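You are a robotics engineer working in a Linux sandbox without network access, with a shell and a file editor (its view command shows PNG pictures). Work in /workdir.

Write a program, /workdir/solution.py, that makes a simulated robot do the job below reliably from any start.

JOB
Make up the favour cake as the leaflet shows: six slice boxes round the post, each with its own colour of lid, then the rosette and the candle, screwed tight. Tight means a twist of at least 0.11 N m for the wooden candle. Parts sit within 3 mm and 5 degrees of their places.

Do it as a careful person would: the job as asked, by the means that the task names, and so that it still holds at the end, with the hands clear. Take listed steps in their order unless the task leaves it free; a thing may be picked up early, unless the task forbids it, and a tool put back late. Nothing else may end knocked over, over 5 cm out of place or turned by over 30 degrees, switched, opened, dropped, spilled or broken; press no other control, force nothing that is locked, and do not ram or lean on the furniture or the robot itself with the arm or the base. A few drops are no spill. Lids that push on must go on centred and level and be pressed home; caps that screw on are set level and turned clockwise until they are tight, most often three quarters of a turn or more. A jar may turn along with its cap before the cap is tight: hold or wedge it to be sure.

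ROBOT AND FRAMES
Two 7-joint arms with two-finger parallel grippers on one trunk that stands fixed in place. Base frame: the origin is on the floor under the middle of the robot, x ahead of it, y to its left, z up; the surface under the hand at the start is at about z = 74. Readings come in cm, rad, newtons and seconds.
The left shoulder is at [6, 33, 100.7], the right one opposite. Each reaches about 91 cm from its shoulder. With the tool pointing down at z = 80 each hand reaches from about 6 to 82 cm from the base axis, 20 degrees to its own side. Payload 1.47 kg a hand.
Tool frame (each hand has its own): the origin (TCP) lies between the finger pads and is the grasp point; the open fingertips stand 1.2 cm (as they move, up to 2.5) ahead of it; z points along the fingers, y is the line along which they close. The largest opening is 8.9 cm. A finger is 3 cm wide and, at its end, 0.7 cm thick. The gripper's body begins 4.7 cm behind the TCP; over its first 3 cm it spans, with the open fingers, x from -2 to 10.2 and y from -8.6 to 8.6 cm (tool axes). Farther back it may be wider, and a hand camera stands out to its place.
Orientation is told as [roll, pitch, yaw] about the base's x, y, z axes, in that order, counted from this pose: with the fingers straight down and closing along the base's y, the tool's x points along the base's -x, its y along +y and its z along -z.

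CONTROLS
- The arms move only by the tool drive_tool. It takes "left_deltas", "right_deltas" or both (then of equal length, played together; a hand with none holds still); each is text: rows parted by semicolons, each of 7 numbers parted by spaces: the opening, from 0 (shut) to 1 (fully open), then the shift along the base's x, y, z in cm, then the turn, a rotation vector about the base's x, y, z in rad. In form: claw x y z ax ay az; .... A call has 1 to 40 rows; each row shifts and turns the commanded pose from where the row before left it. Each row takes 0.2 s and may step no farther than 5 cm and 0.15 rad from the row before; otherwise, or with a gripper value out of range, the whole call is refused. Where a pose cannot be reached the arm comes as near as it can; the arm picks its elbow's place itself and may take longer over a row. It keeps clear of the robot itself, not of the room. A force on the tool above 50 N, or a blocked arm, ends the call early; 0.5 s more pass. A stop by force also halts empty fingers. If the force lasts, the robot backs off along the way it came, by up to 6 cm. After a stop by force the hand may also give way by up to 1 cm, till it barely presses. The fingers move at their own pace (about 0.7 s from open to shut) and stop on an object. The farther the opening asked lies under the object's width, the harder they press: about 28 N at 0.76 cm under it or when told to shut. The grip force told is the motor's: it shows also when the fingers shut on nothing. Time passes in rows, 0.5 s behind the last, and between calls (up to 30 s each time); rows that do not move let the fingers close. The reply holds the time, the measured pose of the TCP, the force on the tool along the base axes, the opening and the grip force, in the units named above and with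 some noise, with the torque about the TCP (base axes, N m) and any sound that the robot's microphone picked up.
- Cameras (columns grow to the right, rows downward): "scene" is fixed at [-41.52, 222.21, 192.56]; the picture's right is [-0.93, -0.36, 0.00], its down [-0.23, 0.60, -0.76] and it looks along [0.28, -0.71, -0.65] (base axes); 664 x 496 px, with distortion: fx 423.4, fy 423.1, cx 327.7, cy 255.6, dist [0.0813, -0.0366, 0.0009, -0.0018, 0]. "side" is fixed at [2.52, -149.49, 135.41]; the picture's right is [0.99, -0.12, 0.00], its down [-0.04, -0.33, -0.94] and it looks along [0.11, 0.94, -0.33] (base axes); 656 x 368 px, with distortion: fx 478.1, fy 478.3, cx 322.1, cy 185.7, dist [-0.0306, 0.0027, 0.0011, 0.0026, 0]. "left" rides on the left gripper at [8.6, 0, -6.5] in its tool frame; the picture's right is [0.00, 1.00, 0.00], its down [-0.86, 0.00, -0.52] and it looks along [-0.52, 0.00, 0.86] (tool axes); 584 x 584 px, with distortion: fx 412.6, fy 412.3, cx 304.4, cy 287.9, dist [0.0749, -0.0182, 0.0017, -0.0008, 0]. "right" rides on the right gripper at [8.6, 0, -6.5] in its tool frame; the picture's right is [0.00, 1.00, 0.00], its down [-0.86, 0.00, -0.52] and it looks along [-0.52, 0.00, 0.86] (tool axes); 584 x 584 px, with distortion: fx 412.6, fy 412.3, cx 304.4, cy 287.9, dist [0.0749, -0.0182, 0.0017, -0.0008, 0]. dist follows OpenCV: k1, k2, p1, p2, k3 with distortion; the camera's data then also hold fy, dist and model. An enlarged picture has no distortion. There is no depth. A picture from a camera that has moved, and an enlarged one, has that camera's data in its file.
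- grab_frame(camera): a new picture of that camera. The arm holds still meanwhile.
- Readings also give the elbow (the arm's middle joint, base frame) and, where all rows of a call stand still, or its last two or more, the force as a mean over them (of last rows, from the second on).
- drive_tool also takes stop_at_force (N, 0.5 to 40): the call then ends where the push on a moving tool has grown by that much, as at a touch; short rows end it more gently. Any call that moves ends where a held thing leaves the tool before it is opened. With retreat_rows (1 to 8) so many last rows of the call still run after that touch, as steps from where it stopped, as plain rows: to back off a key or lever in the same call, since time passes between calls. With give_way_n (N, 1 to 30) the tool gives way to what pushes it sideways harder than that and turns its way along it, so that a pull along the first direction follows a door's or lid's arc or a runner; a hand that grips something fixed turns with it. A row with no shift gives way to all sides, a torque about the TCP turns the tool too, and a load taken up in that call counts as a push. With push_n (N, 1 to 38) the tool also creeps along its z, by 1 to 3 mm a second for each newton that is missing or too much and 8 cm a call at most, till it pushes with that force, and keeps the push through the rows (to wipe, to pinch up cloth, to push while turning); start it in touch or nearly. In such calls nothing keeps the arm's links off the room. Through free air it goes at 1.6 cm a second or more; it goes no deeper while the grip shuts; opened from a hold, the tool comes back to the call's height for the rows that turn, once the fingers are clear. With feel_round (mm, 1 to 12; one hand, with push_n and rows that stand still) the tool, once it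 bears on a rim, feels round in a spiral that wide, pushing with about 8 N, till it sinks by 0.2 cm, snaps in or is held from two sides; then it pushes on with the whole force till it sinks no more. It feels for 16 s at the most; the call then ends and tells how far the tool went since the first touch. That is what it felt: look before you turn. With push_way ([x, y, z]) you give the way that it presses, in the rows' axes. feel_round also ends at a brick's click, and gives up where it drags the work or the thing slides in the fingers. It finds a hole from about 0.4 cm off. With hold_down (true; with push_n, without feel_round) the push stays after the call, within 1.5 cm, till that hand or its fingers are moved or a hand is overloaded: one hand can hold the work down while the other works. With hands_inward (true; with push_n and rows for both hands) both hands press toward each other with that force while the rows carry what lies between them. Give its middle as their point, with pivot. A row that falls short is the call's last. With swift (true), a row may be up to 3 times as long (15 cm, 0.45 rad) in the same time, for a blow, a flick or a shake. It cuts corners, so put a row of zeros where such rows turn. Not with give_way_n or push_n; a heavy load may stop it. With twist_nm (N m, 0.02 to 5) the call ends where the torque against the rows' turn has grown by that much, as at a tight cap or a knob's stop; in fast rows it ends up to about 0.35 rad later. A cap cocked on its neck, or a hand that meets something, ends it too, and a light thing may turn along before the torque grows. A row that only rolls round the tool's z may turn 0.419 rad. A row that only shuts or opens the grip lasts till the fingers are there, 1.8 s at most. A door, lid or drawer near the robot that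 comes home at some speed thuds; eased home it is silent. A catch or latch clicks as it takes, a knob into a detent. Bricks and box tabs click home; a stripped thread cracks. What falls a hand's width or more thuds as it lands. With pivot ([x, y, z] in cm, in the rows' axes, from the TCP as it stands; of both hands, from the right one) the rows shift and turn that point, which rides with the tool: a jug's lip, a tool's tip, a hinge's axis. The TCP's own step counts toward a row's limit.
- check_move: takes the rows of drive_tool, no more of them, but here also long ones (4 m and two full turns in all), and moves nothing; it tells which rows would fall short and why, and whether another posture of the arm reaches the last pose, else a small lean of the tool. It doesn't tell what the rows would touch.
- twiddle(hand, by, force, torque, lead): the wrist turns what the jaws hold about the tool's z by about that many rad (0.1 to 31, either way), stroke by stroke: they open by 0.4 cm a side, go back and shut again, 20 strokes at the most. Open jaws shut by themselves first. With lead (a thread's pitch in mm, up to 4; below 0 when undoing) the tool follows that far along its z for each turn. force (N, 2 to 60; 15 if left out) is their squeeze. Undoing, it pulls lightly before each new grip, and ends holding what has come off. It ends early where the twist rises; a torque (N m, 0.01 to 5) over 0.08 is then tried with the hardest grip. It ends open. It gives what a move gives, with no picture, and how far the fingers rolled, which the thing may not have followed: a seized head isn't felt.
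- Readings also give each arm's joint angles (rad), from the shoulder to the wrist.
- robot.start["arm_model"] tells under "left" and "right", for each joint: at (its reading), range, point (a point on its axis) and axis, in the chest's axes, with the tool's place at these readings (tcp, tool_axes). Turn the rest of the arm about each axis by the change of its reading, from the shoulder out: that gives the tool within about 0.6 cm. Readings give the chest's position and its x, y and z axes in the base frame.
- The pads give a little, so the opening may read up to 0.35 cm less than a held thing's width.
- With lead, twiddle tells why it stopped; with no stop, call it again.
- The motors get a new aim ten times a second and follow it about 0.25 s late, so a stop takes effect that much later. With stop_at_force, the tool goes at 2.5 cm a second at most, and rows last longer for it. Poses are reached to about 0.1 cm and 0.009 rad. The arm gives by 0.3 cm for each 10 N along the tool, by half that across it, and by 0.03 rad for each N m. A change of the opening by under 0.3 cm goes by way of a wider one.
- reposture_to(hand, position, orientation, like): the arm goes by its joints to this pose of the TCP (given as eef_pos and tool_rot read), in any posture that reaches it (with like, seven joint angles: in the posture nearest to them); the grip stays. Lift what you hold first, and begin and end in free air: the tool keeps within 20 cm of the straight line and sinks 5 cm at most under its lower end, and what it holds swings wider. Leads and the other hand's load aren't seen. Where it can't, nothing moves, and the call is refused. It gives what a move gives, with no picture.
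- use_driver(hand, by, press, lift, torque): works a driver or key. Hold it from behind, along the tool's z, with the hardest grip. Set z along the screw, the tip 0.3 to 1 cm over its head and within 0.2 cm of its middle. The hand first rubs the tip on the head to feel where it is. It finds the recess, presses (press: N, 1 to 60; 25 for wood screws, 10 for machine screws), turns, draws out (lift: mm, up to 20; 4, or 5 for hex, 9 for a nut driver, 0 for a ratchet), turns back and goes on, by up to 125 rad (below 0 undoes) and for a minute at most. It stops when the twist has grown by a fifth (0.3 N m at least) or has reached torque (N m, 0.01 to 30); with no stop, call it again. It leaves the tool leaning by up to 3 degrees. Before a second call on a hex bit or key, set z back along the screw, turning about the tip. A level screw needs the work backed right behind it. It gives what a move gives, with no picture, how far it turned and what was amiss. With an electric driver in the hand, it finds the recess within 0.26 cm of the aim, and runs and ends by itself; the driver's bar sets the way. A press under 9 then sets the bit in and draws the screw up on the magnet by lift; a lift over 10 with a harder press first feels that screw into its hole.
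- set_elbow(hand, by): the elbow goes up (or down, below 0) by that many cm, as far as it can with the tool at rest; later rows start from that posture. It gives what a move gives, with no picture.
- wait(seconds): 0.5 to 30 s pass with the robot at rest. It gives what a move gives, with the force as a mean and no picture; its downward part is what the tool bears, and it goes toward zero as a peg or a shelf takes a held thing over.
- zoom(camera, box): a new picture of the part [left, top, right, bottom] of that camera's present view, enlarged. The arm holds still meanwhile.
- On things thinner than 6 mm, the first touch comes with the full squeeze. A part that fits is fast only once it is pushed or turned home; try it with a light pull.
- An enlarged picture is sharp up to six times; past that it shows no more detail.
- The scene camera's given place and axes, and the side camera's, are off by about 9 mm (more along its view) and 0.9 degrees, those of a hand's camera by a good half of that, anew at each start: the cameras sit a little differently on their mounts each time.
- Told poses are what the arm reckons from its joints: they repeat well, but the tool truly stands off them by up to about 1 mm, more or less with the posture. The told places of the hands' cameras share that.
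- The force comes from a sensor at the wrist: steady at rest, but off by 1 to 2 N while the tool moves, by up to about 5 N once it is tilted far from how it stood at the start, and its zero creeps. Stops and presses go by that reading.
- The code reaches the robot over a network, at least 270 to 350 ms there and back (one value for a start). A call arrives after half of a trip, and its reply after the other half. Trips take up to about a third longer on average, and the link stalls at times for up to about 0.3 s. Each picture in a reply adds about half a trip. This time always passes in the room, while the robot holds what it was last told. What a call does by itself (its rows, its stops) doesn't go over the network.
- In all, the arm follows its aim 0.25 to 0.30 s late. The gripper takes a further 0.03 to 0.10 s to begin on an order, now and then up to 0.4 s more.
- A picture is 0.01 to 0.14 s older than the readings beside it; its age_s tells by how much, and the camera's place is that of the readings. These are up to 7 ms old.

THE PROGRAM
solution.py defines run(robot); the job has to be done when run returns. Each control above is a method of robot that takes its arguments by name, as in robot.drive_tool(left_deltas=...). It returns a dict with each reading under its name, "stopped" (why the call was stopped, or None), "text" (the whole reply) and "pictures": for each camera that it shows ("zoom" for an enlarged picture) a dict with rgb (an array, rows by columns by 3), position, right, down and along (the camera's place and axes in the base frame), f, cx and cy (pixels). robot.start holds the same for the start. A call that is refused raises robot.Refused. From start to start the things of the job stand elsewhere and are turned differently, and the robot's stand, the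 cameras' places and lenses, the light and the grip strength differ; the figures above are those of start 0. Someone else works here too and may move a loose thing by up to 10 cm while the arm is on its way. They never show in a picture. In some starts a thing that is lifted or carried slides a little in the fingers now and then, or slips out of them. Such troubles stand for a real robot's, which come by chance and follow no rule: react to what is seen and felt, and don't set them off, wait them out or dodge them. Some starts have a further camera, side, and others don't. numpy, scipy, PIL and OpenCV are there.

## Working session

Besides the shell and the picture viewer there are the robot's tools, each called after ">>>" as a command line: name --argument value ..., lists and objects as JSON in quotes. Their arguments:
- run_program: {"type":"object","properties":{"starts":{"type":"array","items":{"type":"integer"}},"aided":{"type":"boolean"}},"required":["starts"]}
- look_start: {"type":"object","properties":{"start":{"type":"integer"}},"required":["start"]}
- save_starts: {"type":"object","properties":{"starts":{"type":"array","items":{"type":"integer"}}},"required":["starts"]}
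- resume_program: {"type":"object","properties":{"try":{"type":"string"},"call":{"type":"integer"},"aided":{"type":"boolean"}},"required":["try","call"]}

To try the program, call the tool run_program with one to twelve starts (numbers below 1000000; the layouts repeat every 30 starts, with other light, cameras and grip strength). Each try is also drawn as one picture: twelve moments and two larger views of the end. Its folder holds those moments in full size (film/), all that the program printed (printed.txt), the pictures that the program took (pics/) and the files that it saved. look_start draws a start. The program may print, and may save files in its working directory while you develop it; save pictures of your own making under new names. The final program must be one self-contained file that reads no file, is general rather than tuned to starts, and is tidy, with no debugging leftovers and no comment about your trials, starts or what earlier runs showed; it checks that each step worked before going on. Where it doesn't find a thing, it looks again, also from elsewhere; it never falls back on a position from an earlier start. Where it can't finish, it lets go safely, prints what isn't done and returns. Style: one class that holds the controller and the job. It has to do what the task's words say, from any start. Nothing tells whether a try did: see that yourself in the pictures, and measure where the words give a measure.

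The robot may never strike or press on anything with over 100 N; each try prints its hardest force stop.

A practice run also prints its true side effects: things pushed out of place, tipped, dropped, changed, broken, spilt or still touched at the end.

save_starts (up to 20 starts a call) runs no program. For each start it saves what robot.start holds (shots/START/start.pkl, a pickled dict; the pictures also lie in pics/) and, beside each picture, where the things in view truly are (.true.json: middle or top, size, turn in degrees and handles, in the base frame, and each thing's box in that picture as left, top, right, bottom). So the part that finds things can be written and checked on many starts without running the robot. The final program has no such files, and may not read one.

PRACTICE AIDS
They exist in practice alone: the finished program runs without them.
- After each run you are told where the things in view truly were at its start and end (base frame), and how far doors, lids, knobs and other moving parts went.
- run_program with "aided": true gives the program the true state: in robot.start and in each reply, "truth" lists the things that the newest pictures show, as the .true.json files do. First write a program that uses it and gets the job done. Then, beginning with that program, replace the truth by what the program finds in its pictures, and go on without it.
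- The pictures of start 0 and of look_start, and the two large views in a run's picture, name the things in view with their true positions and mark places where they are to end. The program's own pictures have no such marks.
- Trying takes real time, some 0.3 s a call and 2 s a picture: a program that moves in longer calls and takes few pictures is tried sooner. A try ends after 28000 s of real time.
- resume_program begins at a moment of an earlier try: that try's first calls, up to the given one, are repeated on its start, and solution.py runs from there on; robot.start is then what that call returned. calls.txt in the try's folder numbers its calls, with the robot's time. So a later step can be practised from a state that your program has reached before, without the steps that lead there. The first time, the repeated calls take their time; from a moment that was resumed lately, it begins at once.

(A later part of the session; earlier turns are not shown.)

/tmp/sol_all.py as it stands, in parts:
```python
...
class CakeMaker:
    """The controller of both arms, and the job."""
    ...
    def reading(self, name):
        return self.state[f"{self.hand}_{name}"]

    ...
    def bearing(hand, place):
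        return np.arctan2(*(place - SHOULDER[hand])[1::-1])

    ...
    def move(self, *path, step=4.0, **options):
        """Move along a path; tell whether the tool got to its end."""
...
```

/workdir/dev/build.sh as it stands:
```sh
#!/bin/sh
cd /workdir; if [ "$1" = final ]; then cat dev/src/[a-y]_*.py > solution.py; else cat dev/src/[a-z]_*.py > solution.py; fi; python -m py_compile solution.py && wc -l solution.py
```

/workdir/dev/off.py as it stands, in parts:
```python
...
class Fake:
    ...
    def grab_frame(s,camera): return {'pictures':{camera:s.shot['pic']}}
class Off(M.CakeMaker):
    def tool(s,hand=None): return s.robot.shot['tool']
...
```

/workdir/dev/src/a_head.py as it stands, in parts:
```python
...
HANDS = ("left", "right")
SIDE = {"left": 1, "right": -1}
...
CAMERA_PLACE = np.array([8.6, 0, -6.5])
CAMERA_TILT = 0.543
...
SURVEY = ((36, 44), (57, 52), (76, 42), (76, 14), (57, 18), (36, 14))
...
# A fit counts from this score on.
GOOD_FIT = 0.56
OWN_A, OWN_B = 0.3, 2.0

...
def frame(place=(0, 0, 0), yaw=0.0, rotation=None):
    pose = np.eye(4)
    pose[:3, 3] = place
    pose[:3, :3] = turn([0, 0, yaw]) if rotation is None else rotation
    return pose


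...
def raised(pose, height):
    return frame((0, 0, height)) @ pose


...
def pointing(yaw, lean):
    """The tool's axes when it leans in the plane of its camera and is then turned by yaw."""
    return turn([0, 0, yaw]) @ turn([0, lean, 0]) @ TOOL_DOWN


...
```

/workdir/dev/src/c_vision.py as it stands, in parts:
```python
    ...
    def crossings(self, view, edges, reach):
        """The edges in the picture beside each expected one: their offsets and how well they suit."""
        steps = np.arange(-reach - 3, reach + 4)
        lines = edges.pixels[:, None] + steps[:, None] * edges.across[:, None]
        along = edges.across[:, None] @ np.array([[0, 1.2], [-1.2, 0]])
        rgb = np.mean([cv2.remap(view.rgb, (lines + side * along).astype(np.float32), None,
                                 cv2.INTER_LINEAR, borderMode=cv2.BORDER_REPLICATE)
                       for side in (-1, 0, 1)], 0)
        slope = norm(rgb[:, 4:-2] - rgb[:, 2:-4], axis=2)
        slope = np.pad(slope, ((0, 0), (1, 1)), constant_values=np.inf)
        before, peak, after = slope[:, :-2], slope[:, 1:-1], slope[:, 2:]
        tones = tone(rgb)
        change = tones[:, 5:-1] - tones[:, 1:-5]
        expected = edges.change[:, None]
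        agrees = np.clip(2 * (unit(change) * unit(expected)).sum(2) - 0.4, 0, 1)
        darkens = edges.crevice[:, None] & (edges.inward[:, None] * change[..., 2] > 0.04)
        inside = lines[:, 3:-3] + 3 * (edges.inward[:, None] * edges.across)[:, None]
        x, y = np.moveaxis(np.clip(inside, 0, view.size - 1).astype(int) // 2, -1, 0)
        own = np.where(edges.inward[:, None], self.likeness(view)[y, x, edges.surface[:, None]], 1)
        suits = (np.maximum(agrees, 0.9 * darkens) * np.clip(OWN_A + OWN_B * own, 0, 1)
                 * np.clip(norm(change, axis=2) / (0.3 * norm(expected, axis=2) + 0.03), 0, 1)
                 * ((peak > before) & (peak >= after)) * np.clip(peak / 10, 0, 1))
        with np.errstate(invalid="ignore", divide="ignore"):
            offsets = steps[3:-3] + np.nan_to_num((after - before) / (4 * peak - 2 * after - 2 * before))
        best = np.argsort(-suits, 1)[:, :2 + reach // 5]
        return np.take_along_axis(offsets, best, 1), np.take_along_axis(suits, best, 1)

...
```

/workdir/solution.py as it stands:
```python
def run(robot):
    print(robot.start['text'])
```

```bash
cd /workdir; python - <<'EOF'
p='dev/src/a_head.py'; s=open(p).read()
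s=s.replace("GOOD_FIT = 0.56\nOWN_A, OWN_B = 0.3, 2.0","GOOD_FIT = 0.56"); open(p,'w').write(s)
p='dev/src/c_vision.py'; s=open(p).read()
s=s.replace("np.clip(OWN_A + OWN_B * own, 0, 1)","np.clip(0.3 + 2 * own, 0, 1)"); open(p,'w').write(s)
EOF
sh dev/build.sh final; cat >> solution.py <<'EOF'

def run(robot):
    j=CakeMaker(robot)
    def q(tag): print(tag,np.round(j.tool()[:3,3]).tolist(),np.round(j.reading('joint angles'),2).tolist(),np.round(j.reading('elbow')).tolist(),'REACH' if 'out of reach' in j.state['text'] else '')
    def rest():
        h=j.hand; place=np.array([44,54*SIDE[h],100.]); b=j.bearing(h,place)
        j.move(raised(j.tool(),max(0,95-j.tool()[2,3])),frame(place,rotation=pointing(b+np.pi,0))); q('rest')
        if abs(j.reading('joint angles')[2])>0.5:
            t=j.state['time_s']
            j.state=robot.reposture_to(hand=h,position=list(j.reading('eef_pos')),orientation=list(j.reading('tool_rot')),like=[-SIDE[h]*b,0,0,2.0,0,1.1,0]); q('repo %.1f'%(j.state['time_s']-t))
    for h in HANDS: j.hand=h; rest()
    for h in HANDS:
        j.hand=h
        for x,y in SURVEY:
            lean=np.clip((x-36)/40,0,1)*CAMERA_TILT; R=pointing(np.pi,lean)
            eye=np.array([x,y*SIDE[h],74])-38*R@[-np.sin(CAMERA_TILT),0,np.cos(CAMERA_TILT)]
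            j.move(frame(eye-R@CAMERA_PLACE,rotation=R)); q('survey'); robot.grab_frame(camera=h)
        rest()
        for (x,y,dy),el in product(((28,33,0),(28,15,1.5),(30,50,-1.5),(38,25,2.)),(0,1)):
            p=np.array([x,y*SIDE[h],86.]); j.move(frame(p,rotation=pointing(j.bearing(h,p)+np.pi+dy*SIDE[h],0))); q('near')
            if el: j.state=robot.set_elbow(hand=h,by=30); q('elbow')
            p=np.array([66,-8*SIDE[h],88.]); j.move(frame(p,rotation=pointing(j.bearing(h,p)+np.pi,0))); q('far')
            if abs(j.reading('joint angles')[2])>0.8: rest()
        rest()
EOF
```

```text
1315 solution.py
```

>>> run_program --starts '[5]' --aided true

```text
start 5: the program ran to its end; ended at 213 s after 94 calls; force stops 0; side effects: none; picture: runs/015_start5/film.png
truly, at the start (base frame, cm): cake board middle [61.4, -9.9, 78.0], turned -94.0 degrees; pink slice box middle [67.2, -29.2, 76.2], turned -154.0 degrees; pink slice lid middle [67.4, 23.9, 75.6], turned -2.0 degrees; cream slice box middle [48.3, -57.6, 76.2], turned 5.0 degrees; cream slice lid middle [59.0, 7.4, 75.6], turned -132.0 degrees; brown slice box middle [78.6, 24.4, 76.2], turned -114.0 degrees; brown slice lid middle [75.6, 39.0, 75.6], turned -76.0 degrees; pink slice box middle [36.6, -19.6, 76.2], turned -47.0 degrees; pink slice lid middle [64.1, -46.5, 75.6], turned -162.0 degrees; cream slice box middle [78.3, -46.1, 76.2], turned 28.0 degrees; cream slice lid middle [40.7, -37.0, 75.6], turned -128.0 degrees; brown slice box middle [50.0, 35.7, 76.2], turned 5.0 degrees; brown slice lid middle [43.9, -5.8, 75.6], turned 20.0 degrees; gold rosette middle [45.2, 9.1, 74.7], turned -66.0 degrees; wooden candle middle [68.3, -57.2, 77.3], turned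 -6.0 degrees
truly, at the end (base frame, cm): cake board middle [61.4, -9.9, 78.0], turned -94.0 degrees; pink slice box middle [67.2, -29.2, 76.2], turned -154.0 degrees; pink slice lid middle [67.4, 23.9, 75.6], turned -2.0 degrees; cream slice box middle [48.3, -57.6, 76.2], turned 5.0 degrees; cream slice lid middle [59.0, 7.4, 75.6], turned -132.0 degrees; brown slice box middle [78.6, 24.4, 76.2], turned -114.0 degrees; brown slice lid middle [75.6, 39.0, 75.6], turned -76.0 degrees; pink slice box middle [36.6, -19.6, 76.2], turned -47.0 degrees; pink slice lid middle [64.1, -46.5, 75.6], turned -162.0 degrees; cream slice box middle [78.3, -46.1, 76.2], turned 28.0 degrees; cream slice lid middle [40.7, -37.0, 75.6], turned -128.0 degrees; brown slice box middle [50.0, 35.7, 76.2], turned 5.0 degrees; brown slice lid middle [43.9, -5.8, 75.6], turned 20.0 degrees; gold rosette middle [45.2, 9.1, 74.7], turned -66.0 degrees; wooden candle middle [68.3, -57.2, 77.3], turned -6.0 degrees; leaflet middle [85.7, -11.6, 87.3], turned -87.0 degrees
 0.13, 0.02, 1.81, 0.12, 0.94, -0.43] [14.0, -36.0, 129.0] 
survey [72.0, -42.0, 102.0] [-0.23, 0.29, 0.09, 1.74, 0.1, 0.58, -0.22] [19.0, -36.0, 127.0] 
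survey [72.0, -19.0, 102.0] [0.18, 0.32, 0.07, 1.68, -0.26, 0.62, 0.41] [20.0, -30.0, 127.0] REACH
survey [72.0, -18.0, 102.0] [0.18, 0.32, 0.08, 1.68, -0.26, 0.62, 0.41] [20.0, -30.0, 127.0] REACH
survey [72.0, -18.0, 102.0] [0.18, 0.32, 0.08, 1.68, -0.26, 0.62, 0.41] [20.0, -30.0, 127.0] REACH
rest [44.0, -54.0, 100.0] [-0.25, -0.14, -0.24, 2.09, -0.04, 1.2, 0.03] [7.0, -34.0, 130.0] 
near [28.0, -33.0, 86.0] [0.0, -0.83, -0.0, 3.02, -0.0, 0.94, 0.01] [-12.0, -33.0, 124.0] 
far [51.0, -8.0, 87.0] [0.26, 0.26, 0.26, 2.01, -0.09, 0.88, 0.2] [18.0, -28.0, 128.0] REACH
near [28.0, -33.0, 86.0] [0.0, -0.81, 0.0, 3.01, 0.0, 0.95, 0.0] [-12.0, -33.0, 125.0] 
elbow [28.0, -33.0, 86.0] [0.0, -0.81, 0.0, 3.01, 0.0, 0.95, 0.0] [-12.0, -33.0, 125.0] REACH
far [51.0, -8.0, 87.0] [0.25, 0.26, 0.26, 2.01, -0.08, 0.89, 0.2] [18.0, -29.0, 128.0] REACH
near [28.0, -15.0, 86.0] [0.34, -0.52, 0.37, 2.83, 0.25, 0.82, 1.31] [-4.0, -35.0, 129.0] 
far [50.0, -2.0, 87.0] [0.29, 0.36, 0.36, 1.88, -0.16, 0.93, 0.72] [20.0, -27.0, 126.0] REACH
near [28.0, -15.0, 86.0] [0.34, -0.53, 0.38, 2.83, 0.25, 0.82, 1.31] [-4.0, -35.0, 129.0] 
elbow [28.0, -15.0, 86.0] [0.34, -0.52, 0.38, 2.83, 0.25, 0.82, 1.31] [-4.0, -35.0, 129.0] REACH
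far [50.0, -2.0, 87.0] [0.29, 0.36, 0.37, 1.88, -0.16, 0.93, 0.71] [20.0, -27.0, 126.0] REACH
near [30.0, -50.0, 86.0] [-0.26, -0.48, -0.38, 2.8, -0.23, 0.8, -1.32] [-3.0, -32.0, 129.0] 
far [54.0, -11.0, 87.0] [0.26, 0.32, 0.19, 1.93, -0.07, 0.91, -0.21] [19.0, -29.0, 127.0] REACH
near [30.0, -50.0, 86.0] [-0.3, -0.48, -0.35, 2.8, -0.21, 0.8, -1.34] [-3.0, -32.0, 129.0] 
elbow [30.0, -50.0, 86.0] [-0.3, -0.48, -0.35, 2.8, -0.21, 0.8, -1.34] [-3.0, -32.0, 129.0] REACH
far [54.0, -11.0, 87.0] [0.22, 0.31, 0.22, 1.93, -0.09, 0.91, -0.2] [19.0, -29.0, 127.0] REACH
near [38.0, -25.0, 86.0] [0.12, -0.3, 0.13, 2.68, 0.06, 0.77, 1.95] [2.0, -33.0, 130.0] 
far [52.0, -9.0, 87.0] [0.25, 0.26, 0.25, 2.02, -0.08, 0.86, 1.16] [18.0, -29.0, 128.0] REACH
near [38.0, -25.0, 86.0] [0.12, -0.3, 0.13, 2.68, 0.06, 0.77, 1.95] [2.0, -33.0, 130.0] 
elbow [38.0, -25.0, 86.0] [0.12, -0.3, 0.13, 2.68, 0.06, 0.77, 1.95] [2.0, -33.0, 130.0] REACH
far [51.0, -9.0, 87.0] [0.26, 0.26, 0.24, 2.01, -0.08, 0.88, 1.17] [18.0, -29.0, 128.0] REACH
rest [51.0, -9.0, 94.0] [0.25, 0.18, 0.25, 1.92, -0.05, 1.05, 1.14] [16.0, -29.0, 129.0] REACH
```

```bash
cd /workdir; cat runs/015_start5/printed.txt | head -48
```

```text
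rest [44.0, 54.0, 100.0] [-0.21, -0.14, -0.28, 2.1, -0.04, 1.18, 0.03] [6.0, 35.0, 130.0] 
rest [44.0, -54.0, 100.0] [0.36, -0.2, -0.8, 2.09, -0.16, 1.2, 0.14] [5.0, -37.0, 130.0] 
repo 2.2 [44.0, -54.0, 100.0] [-0.49, -0.14, -0.02, 2.1, -0.0, 1.18, 0.01] [7.0, -34.0, 130.0] 
survey [47.0, 44.0, 100.0] [-0.08, -0.18, -0.17, 2.13, -0.03, 1.18, -0.24] [6.0, 34.0, 131.0] 
survey [60.0, 52.0, 102.0] [-0.14, 0.13, -0.24, 1.81, 0.17, 0.94, -0.46] [15.0, 36.0, 129.0] 
survey [72.0, 42.0, 102.0] [-0.02, 0.29, -0.15, 1.74, 0.22, 0.59, -0.3] [19.0, 34.0, 127.0] 
survey [72.0, 14.0, 102.0] [0.44, 0.37, -0.15, 1.62, -0.19, 0.65, 0.44] [20.0, 27.0, 126.0] 
survey [60.0, 18.0, 102.0] [0.41, 0.09, -0.12, 1.87, -0.09, 0.92, 0.34] [13.0, 31.0, 129.0] 
survey [47.0, 14.0, 100.0] [0.47, -0.08, -0.04, 2.03, -0.0, 1.18, 0.44] [9.0, 32.0, 130.0] 
rest [44.0, 54.0, 100.0] [0.09, -0.17, -0.55, 2.1, -0.1, 1.19, 0.08] [6.0, 36.0, 130.0] 
repo 1.9 [44.0, 54.0, 100.0] [-0.48, -0.14, -0.02, 2.1, -0.0, 1.18, 0.0] [7.0, 34.0, 130.0] 
near [28.0, 33.0, 86.0] [-0.13, -0.82, 0.16, 3.02, 0.14, 0.95, -0.1] [-12.0, 30.0, 124.0] 
far [65.0, -7.0, 88.0] [0.52, 1.21, 0.37, 0.42, -0.34, 1.54, 0.08] [30.0, 17.0, 106.0] REACH
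near [28.0, 33.0, 86.0] [-0.19, -0.84, 0.23, 3.02, 0.2, 0.96, -0.16] [-12.0, 28.0, 124.0] 
elbow [28.0, 33.0, 86.0] [-0.19, -0.84, 0.23, 3.02, 0.2, 0.96, -0.16] [-12.0, 28.0, 124.0] REACH
far [65.0, -7.0, 88.0] [0.52, 1.2, 0.35, 0.44, -0.32, 1.53, 0.08] [30.0, 17.0, 107.0] REACH
near [28.0, 15.0, 86.0] [0.41, -0.5, 0.3, 2.83, 0.2, 0.81, 1.35] [-4.0, 35.0, 129.0] 
far [65.0, -7.0, 88.0] [0.53, 1.19, 0.28, 0.45, -0.25, 1.52, 0.09] [30.0, 17.0, 107.0] REACH
near [28.0, 15.0, 86.0] [0.44, -0.5, 0.26, 2.83, 0.17, 0.81, 1.36] [-3.0, 36.0, 129.0] 
elbow [28.0, 15.0, 86.0] [0.44, -0.5, 0.26, 2.83, 0.17, 0.81, 1.36] [-3.0, 36.0, 129.0] REACH
far [65.0, -7.0, 88.0] [0.56, 1.19, 0.18, 0.43, -0.16, 1.52, 0.08] [30.0, 17.0, 107.0] REACH
near [30.0, 50.0, 86.0] [-0.34, -0.46, -0.3, 2.8, -0.18, 0.79, -1.37] [-3.0, 32.0, 129.0] 
far [65.0, -7.0, 88.0] [0.55, 1.23, 0.23, 0.37, -0.22, 1.55, 0.03] [30.0, 17.0, 106.0] REACH
near [30.0, 50.0, 86.0] [-0.35, -0.46, -0.28, 2.8, -0.18, 0.8, -1.36] [-2.0, 32.0, 129.0] 
elbow [30.0, 50.0, 86.0] [-0.35, -0.46, -0.28, 2.8, -0.18, 0.8, -1.36] [-2.0, 32.0, 129.0] REACH
far [65.0, -7.0, 88.0] [0.56, 1.23, 0.2, 0.36, -0.19, 1.55, 0.02] [30.0, 17.0, 106.0] REACH
near [38.0, 25.0, 86.0] [0.28, -0.31, -0.04, 2.69, -0.01, 0.75, 2.01] [2.0, 34.0, 130.0] 
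far [65.0, -7.0, 88.0] [0.55, 1.21, 0.22, 0.41, -0.21, 1.53, 0.1] [30.0, 17.0, 106.0] REACH
near [38.0, 25.0, 86.0] [0.04, -0.31, 0.21, 2.69, 0.09, 0.76, 1.93] [2.0, 32.0, 130.0] 
elbow [38.0, 25.0, 86.0] [0.04, -0.31, 0.21, 2.69, 0.09, 0.76, 1.93] [2.0, 32.0, 130.0] REACH
far [65.0, -7.0, 88.0] [0.52, 1.23, 0.39, 0.38, -0.37, 1.55, 0.12] [30.0, 17.0, 106.0] REACH
rest [65.0, -7.0, 89.0] [0.54, 1.18, 0.26, 0.44, -0.25, 1.53, 0.11] [30.0, 17.0, 107.0] REACH
survey [47.0, -44.0, 100.0] [-0.35, -0.17, 0.08, 2.13, 0.01, 1.19, -0.27] [6.0, -33.0, 130.0] 
survey [60.0, -52.0, 102.0] [-0.39, 0.13, 0.02, 1.81, 0.12, 0.94, -0.43] [14.0, -36.0, 129.0] 
survey [72.0, -42.0, 102.0] [-0.23, 0.29, 0.09, 1.74, 0.1, 0.58, -0.22] [19.0, -36.0, 127.0] 
survey [72.0, -19.0, 102.0] [0.18, 0.32, 0.07, 1.68, -0.26, 0.62, 0.41] [20.0, -30.0, 127.0] REACH
survey [72.0, -18.0, 102.0] [0.18, 0.32, 0.08, 1.68, -0.26, 0.62, 0.41] [20.0, -30.0, 127.0] REACH
survey [72.0, -18.0, 102.0] [0.18, 0.32, 0.08, 1.68, -0.26, 0.62, 0.41] [20.0, -30.0, 127.0] REACH
rest [44.0, -54.0, 100.0] [-0.25, -0.14, -0.24, 2.09, -0.04, 1.2, 0.03] [7.0, -34.0, 130.0] 
near [28.0, -33.0, 86.0] [0.0, -0.83, -0.0, 3.02, -0.0, 0.94, 0.01] [-12.0, -33.0, 124.0] 
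far [51.0, -8.0, 87.0] [0.26, 0.26, 0.26, 2.01, -0.09, 0.88, 0.2] [18.0, -28.0, 128.0] REACH
near [28.0, -33.0, 86.0] [0.0, -0.81, 0.0, 3.01, 0.0, 0.95, 0.0] [-12.0, -33.0, 125.0] 
elbow [28.0, -33.0, 86.0] [0.0, -0.81, 0.0, 3.01, 0.0, 0.95, 0.0] [-12.0, -33.0, 125.0] REACH
far [51.0, -8.0, 87.0] [0.25, 0.26, 0.26, 2.01, -0.08, 0.89, 0.2] [18.0, -29.0, 128.0] REACH
near [28.0, -15.0, 86.0] [0.34, -0.52, 0.37, 2.83, 0.25, 0.82, 1.31] [-4.0, -35.0, 129.0] 
far [50.0, -2.0, 87.0] [0.29, 0.36, 0.36, 1.88, -0.16, 0.93, 0.72] [20.0, -27.0, 126.0] REACH
near [28.0, -15.0, 86.0] [0.34, -0.53, 0.38, 2.83, 0.25, 0.82, 1.31] [-4.0, -35.0, 129.0] 
elbow [28.0, -15.0, 86.0] [0.34, -0.52, 0.38, 2.83, 0.25, 0.82, 1.31] [-4.0, -35.0, 129.0] REACH
```

```bash
cd /workdir; sed -n '/SNAP 14 /,$p' runs/010_start1/log.txt | cut -c1-330; sed -n '/SNAP [0-9]* screw/,$p' runs/010_start2/log.txt | cut -c1-330; cat dev/candle_exp.py | head -60
```

```text
 559.8 c292 SNAP 14 candle
 567.3 c293 drive l 30  [65.08, 0.52, 87.41] F [-0.7, 0.0, -0.7] Tz 0.01 yaw 0.41 ff 0.0 w 3.96  
 568.4 c294 drive l 3  [65.17, 0.54, 87.41] F [-0.5, 0.3, -1.0] Tz 0.01 yaw 0.389 ff 0.0 w 3.96  
 569.4 c295 drive l 2  [65.35, 0.6, 87.45] F [-0.2, 0.3, -0.6] Tz 0.01 yaw 0.371 ff 0.0 w 3.96  
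 569.4 c295 MISS [-0.57  0.29  0.16] 0.110
 569.4 c295 PICK None candle left lean 0 cost 1.6 -> False cpu 0.0
 569.4 c295 SNAP 15 candle
 570.9 c296 drive l 12  [65.44, 0.66, 87.46] F [-0.5, 0.5, -0.8] Tz 0.0 yaw 0.648 ff 0.1 w 3.96  
 572.2 c297 drive l 10  [65.53, 0.76, 87.43] F [-0.2, 0.3, -0.5] Tz 0.0 yaw 0.857 ff 0.1 w 3.96  
 573.5 c298 drive l 8  [65.69, 0.9, 87.41] F [-0.3, 0.4, -0.9] Tz 0.01 yaw 1.064 ff 0.1 w 3.96  
 573.5 c298 MISS [-0.23  0.59  0.12] 0.768
 573.5 c298 PICK None candle left lean 0 cost 1.6 -> False cpu 0.0
 573.5 c298 SNAP 16 candle
 575.0 c299 drive l 18  [65.8, 0.95, 87.39] F [-0.5, 0.5, -1.1] Tz 0.01 yaw 1.419 ff 0.0 w 3.96  
 576.7 c300 drive l 16  [65.85, 0.99, 87.3] F [-0.2, 0.3, -0.9] Tz 0.0 yaw 1.812 ff 0.0 w 3.96  
 578.1 c301 drive l 13  [65.9, 0.98, 87.3] F [-0.5, 0.5, -0.8] Tz 0.01 yaw 2.156 ff 0.1 w 3.96  
 578.1 c301 MISS [-0.02  0.67  0.01] 1.247
 578.1 c301 PICK None candle left lean 0 cost 1.6 -> False cpu 0.0
 578.1 c301 SNAP 17 candle
 582.9 c302 drive l 15  [30.2, 46.14, 102.04] F [-0.5, 0.7, -0.5] Tz -0.03 yaw 3.137 ff 0.1 w 8.89  
 585.0 c303 drive l 2  [29.89, 46.03, 101.95] F [-0.4, 0.7, -0.9] Tz -0.05 yaw -3.138 ff 0.1 w 8.89  
 589.5 c304 drive r 15  [65.97, 0.33, 87.32] F [0.0, 0.1, 0.0] Tz 0.0 yaw 2.096 ff 0.1 w 4.0  
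 589.5 c305 look #105 pick right
         fit candle sup 0.60 suits 0.91 seen 1.00 d=[-0.155, 0.041, -0.012, 0.001, 0.001, 0.031] [woode err [-0.13  0.04 -0.02] yaw 0.0 tilt 0.0/0]
 591.9 c306 drive r 4  [65.74, 0.31, 83.25] F [0.0, -0.1, -0.1] Tz 0.0 yaw 2.126 ff 0.0 w 4.0  
 594.9 c307 drive r 11 {'stop_at_force': 4.0} [65.71, 0.35, 78.27] F [0.0, 0.0, 0.0] Tz -0.01 yaw 2.126 ff 0.1 w 4.0  
 596.5 c308 drive r 2  [65.72, 0.35, 78.29] F [0.1, -0.1, 0.0] Tz 0.0 yaw 2.122 ff 28.1 w 2.02  
 598.2 c309 drive r 4  [65.83, 0.3, 80.73] F [0.1, -0.2, -0.2] Tz 0.0 yaw 2.122 ff 27.4 w 2.02  
 598.2 c310 look #106 pick right
         fit candle sup 0.86 suits 0.77 seen 0.96 d=[-0.037, 0.065, 0.034, 0.003, -0.001, -0.0] [woode err [-0.15  0.1  -0.  ] yaw -0.0 tilt 0.1/0]
         fit candle sup 0.87 suits 0.77 seen 0.96 d=[-0.111, 0.063, 0.104, 0.003, 0.013, -0.0] [woode err [-0.19  0.17 -0.07] yaw -0.0 tilt 0.8/0]
 598.2 c310 PICK None candle right lean 0 cost 1.9 -> True cpu 0.4
 601.8 c311 drive r 10  [47.3, 3.15, 88.6] F [0.0, 0.0, -0.1] Tz 0.0 yaw 1.861 ff 28.4 w 2.02  
 601.8 c312 look #107 line_up right
         fit candle sup 0.76 suits 0.68 seen 0.95 d=[0.017, 0.024, 0.051, 0.004, 0.003, 0.0] [woode err [-0.2   0.14 -0.08] yaw 0.0 tilt 0.1/0]
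         fit candle sup 0.75 suits 0.68 seen 0.95 d=[-0.044, 0.023, 0.111, 0.004, 0.017, -0.0] [woode err [-0.22  0.21 -0.14] yaw -0.0 tilt 0.9/0]
         fit candle sup 0.75 suits 0.69 seen 0.95 d=[-0.052, 0.022, 0.12, 0.004, 0.018, -0.0] [woode err [-0.23  0.22 -0.15] yaw -0.0 tilt 1.0/0]
         fit board+13 sup 0.62 suits 0.86 seen 0.88 d=[-0.201, 0.07, -0.002, -0.0, 0.001, 0.005] [cake  err [-0.12  0.02  0.07] yaw 0.5 tilt 0.1/0]
         off [0.146 0.016 0.002]
 604.5 c313 drive r 5 {'stop_at_force': 4.0} [47.22, 3.23, 86.99] F [-0.1, -0.1, 0.0] Tz 0.0 yaw 1.861 ff 27.7 w 2.02  
 604.5 c314 look #108 line_up right
         fit candle sup 0.70 suits 0.70 seen 0.94 d=[-0.007, 0.016, 0.008, 0.0, 0.005, 0.0] [woode err [-0.2   0.13 -0.1 ] yaw 0.0 tilt 0.3/0]
         fit candle sup 0.71 suits 0.70 seen 0.94 d=[-0.061, 0.011, 0.059, 0.002, 0.019, 0.0] [woode err [-0.22  0.19 -0.15] yaw 0.0 tilt 1.1/0]
         fit candle sup 0.69 suits 0.70 seen 0.94 d=[-0.065, 0.011, 0.064, 0.002, 0.02, -0.0] [woode err [-0.22  0.2  -0.16] yaw 0.0 tilt 1.1/0]
         fit board+13 sup 0.66 suits 0.86 seen 0.86 d=[0.005, 0.021, -0.009, -0.0, 0.001, -0.0] [cake  err [-0.12  0.04  0.07] yaw 0.5 tilt 0.1/0]
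         off [ 0.042 -0.002  0.006]
 607.5 c315 drive r 6 {'stop_at_force': 3.5} [47.16, 3.2, 86.13] F [-0.1, -0.1, 0.7] Tz -0.01 yaw 1.86 ff 27.6 w 2.02 STOP stopped in row 6 (right hand): the force on the tool changed by as much as was asked; the commanded pose now l 
 607.5 c315 MISS [-0.04 -0.03  0.14] 0.002
 607.5 c316 look #109 insert right
         fit candle sup 0.75 suits 0.68 seen 0.94 d=[-0.034, -0.004, -0.016, -0.0, 0.006, 0.0] [woode err [-0.17  0.14 -0.05] yaw 0.0 tilt 0.3/0]
         fit candle sup 0.77 suits 0.69 seen 0.94 d=[-0.098, -0.004, 0.041, -0.001, 0.02, -0.0] [woode err [-0.19  0.22 -0.1 ] yaw -0.0 tilt 1.1/0]
         fit candle sup 0.77 suits 0.69 seen 0.94 d=[-0.105, -0.005, 0.048, -0.0, 0.021, -0.0] [woode err [-0.19  0.22 -0.11] yaw 0.0 tilt 1.1/0]
         fit board+13 sup 0.68 suits 0.87 seen 0.84 d=[-0.009, -0.045, -0.008, -0.001, 0.002, 0.005] [cake  err [-0.14  0.09  0.07] yaw -0.2 tilt 0.1/0]
         off [ 0.049 -0.045  0.005]
 607.5 c316 INSERT -> True missing [] cpu 1.1
 609.8 c317 drive r 2  [47.16, 3.2, 86.13] F [0.1, -0.1, 0.1] Tz 0.0 yaw 1.86 ff 0.0 w 3.96  
 611.8 c318 drive r 6  [47.23, 3.14, 95.18] F [-0.1, 0.1, -0.1] Tz -0.01 yaw 1.86 ff 0.1 w 3.96  
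 611.8 c319 look #110 attempt right
         fit board+13 sup 0.67 suits 0.86 seen 0.95 d=[0.041, -0.023, -0.006, -0.001, 0.0, 0.001] [cake  err [-0.1   0.06  0.07] yaw -0.2 tilt 0.0/0]
         fit candle sup 0.77 suits 0.68 seen 1.00 d=[-0.024, 0.036, -0.051, -0.003, -0.006, 0.004] [woode err [-0.13  0.12 -0.05] yaw 0.0 tilt 0.4/0]
         off [ 0.044 -0.051  0.007]
         fit candle sup 0.76 suits 0.68 seen 1.00 d=[-0.023, 0.024, -0.0, 0.0, -0.001, 0.001] [woode err [-0.13  0.08 -0.  ] yaw -0.0 tilt 0.0/0]
         off [ 0.032 -0.     0.001]
 611.8 c319 SETTLE candle True off [ 0.032 -0.     0.001] [woode err [-0.13  0.08 -0.  ] yaw -0.0 tilt 0.0/0] cpu 0.2
 611.8 c319 SNAP 18 screw
 616.0 c320 drive r 13  [47.13, 3.14, 95.02] F [0.0, -0.1, 0.0] Tz 0.0 yaw -2.845 ff 0.1 w 3.96  
 616.0 c321 look #111 take_candle right
         fit board+14 sup 0.77 suits 0.86 seen 0.99 d=[-0.019, -0.005, 0.008, 0.001, 0.001, 0.001] [cake  err [-0.12  0.06  0.08] yaw -0.1 tilt 0.1/0]
 618.2 c322 drive r 3  [46.99, 3.25, 92.63] F [0.0, -0.2, 0.1] Tz 0.0 yaw -2.847 ff 0.0 w 3.96  
 622.0 c323 drive r 15 {'stop_at_force': 4.0} [47.03, 3.17, 85.97] F [0.0, 0.0, 0.3] Tz 0.0 yaw -2.845 ff 0.1 w 3.96  
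 623.7 c324 drive r 2  [47.05, 3.16, 86.01] F [0.7, -0.6, 0.3] Tz 0.02 yaw -2.836 ff 28.0 w 2.02  
 623.7 c324 TAKE_CANDLE -> True missing [] cpu 0.2
 663.6 c325 TWIDDLE {'hand': 'right', 'by': 12, 'force': 15, 'torque': 0.07, 'lead': 1.25} [47.0, 3.19, 85.75] [0.007, 0.003, 0.86] None ['chest position: [0.02, -0.01, 100.69]', 'chest axes: [[1.0, 0.0, 0.0], [0.0, 1.0, 0.0], [0.0, 0.0, 1.0]]', 'fingers rolled: 12.008', 'strokes: 5']
 711.6 c326 TWIDDLE {'hand': 'right', 'by': 12, 'force': 15, 'torque': 0.07, 'lead': 1.25} [46.98, 3.24, 85.52] [0.014, -0.002, 1.419] None ['chest position: [0.02, -0.01, 100.69]', 'chest axes: [[1.0, 0.0, 0.0], [0.0, 1.0, 0.0], [0.0, 0.0, 1.0]]', 'fingers rolled: 12.008', 'strokes: 5']
 759.4 c327 TWIDDLE {'hand': 'right', 'by': 12, 'force': 15, 'torque': 0.07, 'lead': 1.25} [46.95, 3.12, 85.24] [-0.002, -0.012, 1.976] None ['chest position: [0.02, -0.01, 100.69]', 'chest axes: [[1.0, 0.0, 0.0], [0.0, 1.0, 0.0], [0.0, 0.0, 1.0]]', 'fingers rolled: 12.008', 'strokes: 5']
 780.8 c328 TWIDDLE {'hand': 'right', 'by': 12, 'force': 15, 'torque': 0.07, 'lead': 1.25} [46.96, 3.16, 85.24] [-0.009, 0.0, -2.62] 'the twist at the wrist rose to the torque asked for' ['chest axes: [[1.0, 0.0, 0.0], [0.0, 1.0, 0.0], [0.0, 0.0, 1.0]]', 'fingers rolled: 1.1', 'strokes: 3', 'stopped: the twist at the wrist rose 
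 782.5 c329 drive r 2  [46.96, 3.16, 85.25] F [-0.1, -0.5, 0.0] Tz 0.03 yaw -2.62 ff 27.8 w 2.02  
 784.1 c330 drive r 4 {'push_n': 10} [46.97, 3.18, 85.24] F [-4.3, -4.2, 11.4] Tz 0.01 yaw -2.62 ff 27.7 w 2.02  
 790.5 c331 drive r 36 {'push_n': 10, 'twist_nm': 0.135} [47.01, 3.21, 85.21] F [0.0, 0.0, 0.4] Tz -0.06 yaw -3.081 ff 27.6 w 1.94 STOP stopped in row 16 (right hand): the torque grew by the amount asked; the commanded pose is now the measured on 
 790.5 c331 TWIST_HOME -> True missing [] cpu 0.2
 792.0 c332 drive r 2  [47.01, 3.21, 85.2] F [0.2, -0.1, -0.1] Tz 0.0 yaw -3.081 ff 0.0 w 3.96  
 794.1 c333 drive r 6  [47.03, 3.2, 94.8] F [0.0, 0.0, 0.0] Tz 0.0 yaw -3.081 ff 0.1 w 3.96  
 794.1 c334 look #112 screw_candle right
         fit board+14 sup 0.61 suits 0.82 seen 1.00 d=[-0.209, 0.102, -0.008, 0.001, 0.001, -0.003] [cake  err [-0.13  0.06  0.07] yaw 0.7 tilt 0.1/0]
         fit lid sup 0.61 suits 0.87 seen 0.95 d=[0.009, 0.028, -0.02, 0.003, 0.003, 0.001] [cream err [-0.15  0.06 -0.02] yaw 0.3 tilt 0.3/0]
         fit lid sup 0.50 suits 0.88 seen 0.93 d=[-0.001, -0.027, -0.111, -0.004, 0.002, 0.001] [brown err [-0.16  0.09 -0.11] yaw 0.5 tilt 0.3/0]
         fit lid sup 0.74 suits 0.93 seen 0.94 d=[-0.042, 0.069, 0.124, 0.004, 0.004, -0.009] [pink  err [-0.11  0.02  0.13] yaw -0.0 tilt 0.3/0]
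         fit lid sup 0.78 suits 0.87 seen 0.85 d=[-0.041, 0.03, -0.114, -0.001, -0.007, -0.002] [pink  err [-0.16  0.02 -0.11] yaw 0.7 tilt 0.4/0]
         fit lid sup 0.84 suits 0.74 seen 0.74 d=[0.077, 0.06, -0.029, -0.0, -0.005, 0.007] [cream err [-0.17  0.01 -0.02] yaw -0.2 tilt 0.3/0]
         fit lid sup 0.74 suits 0.90 seen 0.85 d=[0.006, -0.063, -0.079, 0.004, 0.006, 0.002] [brown err [-0.15 -0.07 -0.07] yaw 0.7 tilt 0.4/0]
         fit rosette sup 0.84 suits 0.95 seen 0.73 d=[-0.015, -0.032, -0.029, -0.004, 0.003, -0.013] [gold  err [-0.14  0.   -0.03] yaw -0.0 tilt 0.3/0]
         fit candle sup 0.86 suits 0.77 seen 0.99 d=[-0.045, -0.061, -0.142, -0.001, 0.001, -0.002] [woode err [-0.21  0.04 -0.14] yaw -0.0 tilt 0.0/0]
 794.1 c334 SCREW_CANDLE -> None missing [] cpu 1.0
 798.6 c335 drive r 13  [29.95, -45.94, 101.94] F [-0.1, -0.2, 0.0] Tz 0.02 yaw -3.138 ff 0.1 w 8.89  
 639.6 c320 SNAP 16 screw
 643.9 c321 drive r 13  [62.89, -6.29, 95.07] F [0.3, 1.0, 0.4] Tz 0.02 yaw -3.131 ff 0.0 w 3.96  
 643.9 c322 look #112 take_candle right
         fit board+14 sup 0.72 suits 0.89 seen 1.00 d=[-0.036, -0.003, 0.003, 0.001, 0.0, -0.001] [cake  err [-0.15  0.06  0.08] yaw 0.1 tilt 0.1/0]
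 646.1 c323 drive r 3  [62.82, -6.42, 92.55] F [-0.1, 0.7, 0.0] Tz 0.02 yaw -3.131 ff 0.0 w 3.96  
 649.8 c324 drive r 14 {'stop_at_force': 4.0} [62.85, -6.39, 86.1] F [0.3, 1.0, 0.4] Tz 0.01 yaw -3.133 ff 0.1 w 3.96  
 651.4 c325 drive r 2  [62.87, -6.41, 86.13] F [0.4, 0.5, 0.6] Tz 0.01 yaw -3.133 ff 27.4 w 1.99  
 651.4 c325 TAKE_CANDLE -> True missing [] cpu 0.2
 691.0 c326 TWIDDLE {'hand': 'right', 'by': 12, 'force': 15, 'torque': 0.07, 'lead': 1.25} [62.88, -6.39, 85.91] [-0.007, 0.005, 0.573] None ['chest position: [-0.0, -0.0, 100.73]', 'chest axes: [[1.0, 0.0, 0.0], [0.0, 1.0, 0.0], [0.0, 0.0, 1.0]]', 'fingers rolled: 12.008', 'strokes: 5']
 738.7 c327 TWIDDLE {'hand': 'right', 'by': 12, 'force': 15, 'torque': 0.07, 'lead': 1.25} [62.96, -6.38, 85.76] [0.007, 0.011, 1.134] None ['chest position: [-0.0, -0.0, 100.73]', 'chest axes: [[1.0, 0.0, 0.0], [0.0, 1.0, 0.0], [0.0, 0.0, 1.0]]', 'fingers rolled: 12.008', 'strokes: 5']
 786.1 c328 TWIDDLE {'hand': 'right', 'by': 12, 'force': 15, 'torque': 0.07, 'lead': 1.25} [62.97, -6.32, 85.44] [0.019, 0.005, 1.702] None ['chest position: [-0.0, -0.0, 100.73]', 'chest axes: [[1.0, 0.0, 0.0], [0.0, 1.0, 0.0], [0.0, 0.0, 1.0]]', 'fingers rolled: 12.008', 'strokes: 5']
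 807.8 c329 TWIDDLE {'hand': 'right', 'by': 12, 'force': 15, 'torque': 0.07, 'lead': 1.25} [62.97, -6.31, 85.41] [0.0, -0.023, -2.805] 'the twist at the wrist rose to the torque asked for' ['chest axes: [[1.0, 0.0, 0.0], [0.0, 1.0, 0.0], [0.0, 0.0, 1.0]]', 'fingers rolled: 1.1', 'strokes: 3', 'stopped: the twist at the wrist ros
 809.5 c330 drive r 2  [62.97, -6.32, 85.41] F [0.2, 0.7, 0.1] Tz 0.01 yaw -2.805 ff 27.4 w 1.99  
 811.2 c331 drive r 4 {'push_n': 10} [62.98, -6.31, 85.41] F [-4.6, -1.9, 10.2] Tz 0.02 yaw -2.805 ff 27.7 w 1.99  
 817.9 c332 drive r 36 {'push_n': 10, 'twist_nm': 0.135} [63.02, -6.28, 85.39] F [-0.1, 0.8, 0.9] Tz -0.07 yaw 3.005 ff 27.7 w 1.99 STOP stopped in row 18 (right hand): the torque grew by the amount asked; the commanded pose is now the measured on 
 817.9 c332 TWIST_HOME -> True missing [] cpu 0.2
 819.4 c333 drive r 2  [63.02, -6.28, 85.39] F [-0.1, 0.7, 0.2] Tz 0.03 yaw 3.007 ff 0.1 w 3.96  
 821.5 c334 drive r 6  [63.06, -6.29, 94.77] F [0.1, 0.7, -0.2] Tz 0.03 yaw 3.007 ff 0.1 w 3.96  
 821.5 c335 look #113 screw_candle right
         fit board+14 sup 0.65 suits 0.85 seen 1.00 d=[0.133, 0.197, -0.011, 0.001, 0.0, -0.012] [cake  err [-0.12  0.06  0.06] yaw 0.4 tilt 0.0/0]
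         fit lid sup 0.41 suits 0.94 seen 0.95 d=[0.016, -0.06, -0.177, -0.008, -0.006, 0.001] [cream err [-0.15  0.05 -0.17] yaw 0.1 tilt 0.6/0]
         fit lid sup 0.63 suits 0.89 seen 0.95 d=[0.04, 0.042, -0.151, 0.019, -0.01, 0.002] [brown err [-0.13  0.21 -0.15] yaw 0.2 tilt 1.2/0]
         fit lid sup 0.88 suits 0.91 seen 0.90 d=[-0.023, -0.064, -0.113, -0.004, 0.003, -0.002] [pink  err [-0.16  0.03 -0.11] yaw -0.0 tilt 0.3/0]
         fit lid sup 0.87 suits 0.92 seen 0.86 d=[-0.002, 0.039, -0.129, 0.002, -0.0, -0.003] [pink  err [-0.14  0.15 -0.12] yaw 0.1 tilt 0.1/0]
         fit lid sup 0.89 suits 0.83 seen 0.80 d=[0.114, 0.007, -0.142, -0.011, -0.006, -0.0] [cream err [-0.18  0.11 -0.14] yaw 0.2 tilt 0.7/0]
         fit lid sup 0.85 suits 0.86 seen 0.83 d=[0.037, -0.052, -0.096, -0.002, 0.007, -0.001] [brown err [-0.18  0.08 -0.09] yaw -0.4 tilt 0.4/0]
         fit rosette sup 0.81 suits 0.94 seen 0.72 d=[-0.045, -0.007, -0.058, -0.002, 0.005, -0.015] [gold  err [-0.12  0.15 -0.06] yaw 0.0 tilt 0.3/0]
         fit candle sup 0.91 suits 0.77 seen 1.00 d=[-0.026, -0.05, -0.037, 0.001, 0.008, -0.003] [woode err [-0.11  0.07 -0.04] yaw 0.0 tilt 0.4/0]
 821.5 c335 SCREW_CANDLE -> None missing [] cpu 1.1
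 826.3 c336 drive r 13  [29.91, -45.98, 101.95] F [0.5, 0.4, -0.1] Tz -0.01 yaw -3.136 ff 0.0 w 8.88  
import pickle
from types import SimpleNamespace as Record
import numpy as np
from scipy.spatial.transform import Rotation
HANDS=('left','right'); SIDE={'left':1,'right':-1}
TOOL_DOWN=np.diag([-1.,1,-1])
TABLE=74.0
def frame(p=(0,0,0),yaw=0.,rot=None):
    T=np.eye(4); T[:3,3]=p; T[:3,:3]=Rotation.from_rotvec([0,0,yaw]).as_matrix() if rot is None else rot; return T
def turn(v): return Rotation.from_rotvec(v).as_matrix()
def apply(T,P): return np.asarray(P)@T[:3,:3].T+T[:3,3]
def heading(T): return np.arctan2(T[1,0],T[0,0])
def wrap(a): return (a+np.pi)%(2*np.pi)-np.pi
def raised(T,dz): return frame((0,0,dz))@T
def tip(w): return np.sqrt(5.5**2-(w/2-.89)**2)-3.0
inv=np.linalg.inv
NRM=np.array([[1,0],[-.5,.866],[-1,0],[-.5,-.866]]); OFF=np.array([3.4,2.22,3.4,2.22])
HEXN=np.array([[np.cos(a),np.sin(a)] for a in np.arange(6)*np.pi/3])
GRIP={'box':(.53,2.2),'lid':(1.7,3.6),'rosette':(2.4,4.2),'candle':(2.0,4.0)}
class Job:
    def __init__(s,robot):
        s.robot=robot; s.state=robot.start; s.claw={h:1. for h in HANDS}; s.shots=[]
        s.shoulder={h:np.array([6,33*SIDE[h],100.7]) for h in HANDS}
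    def tool(s,h): return frame(s.state[h+'_eef_pos'],rot=Rotation.from_euler('xyz',s.state[h+'_tool_rot']).as_matrix()@TOOL_DOWN)
    def azimuth(s,h,T): d=T[:3,3]-s.shoulder[h]; return np.arctan2(d[1],d[0])
    def coords(s,h,T,q7=0.):
        R=T[:3,:3]@TOOL_DOWN; ax=np.cross([0,0,1],R[:,2]); n=np.linalg.norm(ax)
        lean=ax*(np.arctan2(n,R[2,2])/n if n>1e-9 else 1)
        mid=s.azimuth(h,T)+SIDE[h]*(np.pi+q7-0.25)
        return np.r_[T[:3,3],lean[:2],mid+wrap(heading(turn(-lean)@R)-mid)]
    def rows(s,h,path,step,start=None):
        a=s.coords(h,s.tool(h),s.state[h+'_joint angles'][6]); pts=[a]
        for T in path:
            b=s.coords(h,T); d=b-a
            n=int(max(np.linalg.norm(d[:3])/step,(abs(d[5])+np.linalg.norm(d[3:5]))/0.14))+1
            pts+=[a+d*k/n for k in range(1,n+1)]; a=b
        R=[turn([c[3],c[4],0])@turn([0,0,c[5]]) for c in pts]
        return [np.r_[pts[i+1][:3]-pts[i][:3],Rotation.from_matrix(R[i+1]@R[i].T).as_rotvec()] for i in range(len(pts)-1)]
    def text(s,h,rows): return '; '.join('%.4f '%s.claw[h]+' '.join('%.5f'%v for v in r) for r in rows)
    def move(s,h,*path,step=4.,hold=1,**kw):
        rows=s.rows(h,path,step)+[np.zeros(6)]*hold
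        for i in range(0,len(rows),40):
            s.state=s.robot.drive_tool(**{h+'_deltas':s.text(h,rows[i:i+40])},**kw)
            if s.state['stopped']: break
        e=inv(path[-1])@s.tool(h); s.rep(h,'move err %s %.3f'%((s.tool(h)[:3,3]-path[-1][:3,3]).round(2),Rotation.from_matrix(e[:3,:3]).magnitude()))
        return s.state['stopped']
    def grip(s,h,w):
        s.claw[h]=min(1,w/8.9); s.state=s.robot.drive_tool(**{h+'_deltas':s.text(h,[np.zeros(6)]*2)}); s.rep(h,'grip')
    def rep(s,h,tag):
        r=s.state; snd=[l for l in r['text'].split('\n') if 'sound' in l.lower() or 'hear' in l.lower()]
        print('%6.1f'%r['time_s'],h,tag,r[h+'_eef_pos'],'F',r[h+'_force'],'T',r[h+'_wrist_torque'],'w',r[h+'_grip_width'],r[h+'_finger_force'],'q7',r[h+'_joint angles'][6],(r['stopped'] or '')[:90],snd)
    def slack(s,h,T):
        z=T[:3,2]; d=T[:3,3]-24.7*z-s.shoulder[h]; a=d@z
        reach=64.0-np.hypot(a,np.sqrt(d@d-a*a)-7.6)
        rel=SIDE[h]*(s.coords(h,T)[5]-s.azimuth(h,T))
        return min(reach,10*(rel-.3),10*(2*np.pi-.8-rel))
    def hand_points(s,w):
        t=tip(w); P=[]
        for back,th in((0,.7),(1,.7),(1.6,1.3),(2.8,1.3),(3.8,2.),(5,2.),(6,3.2),(7.5,4.2),(9,4.2)):
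            P+=[(x,sg*(w/2+y),t-back) for x in(-1.55,0,1.55) for y in (0,th) for sg in(1,-1)]
```

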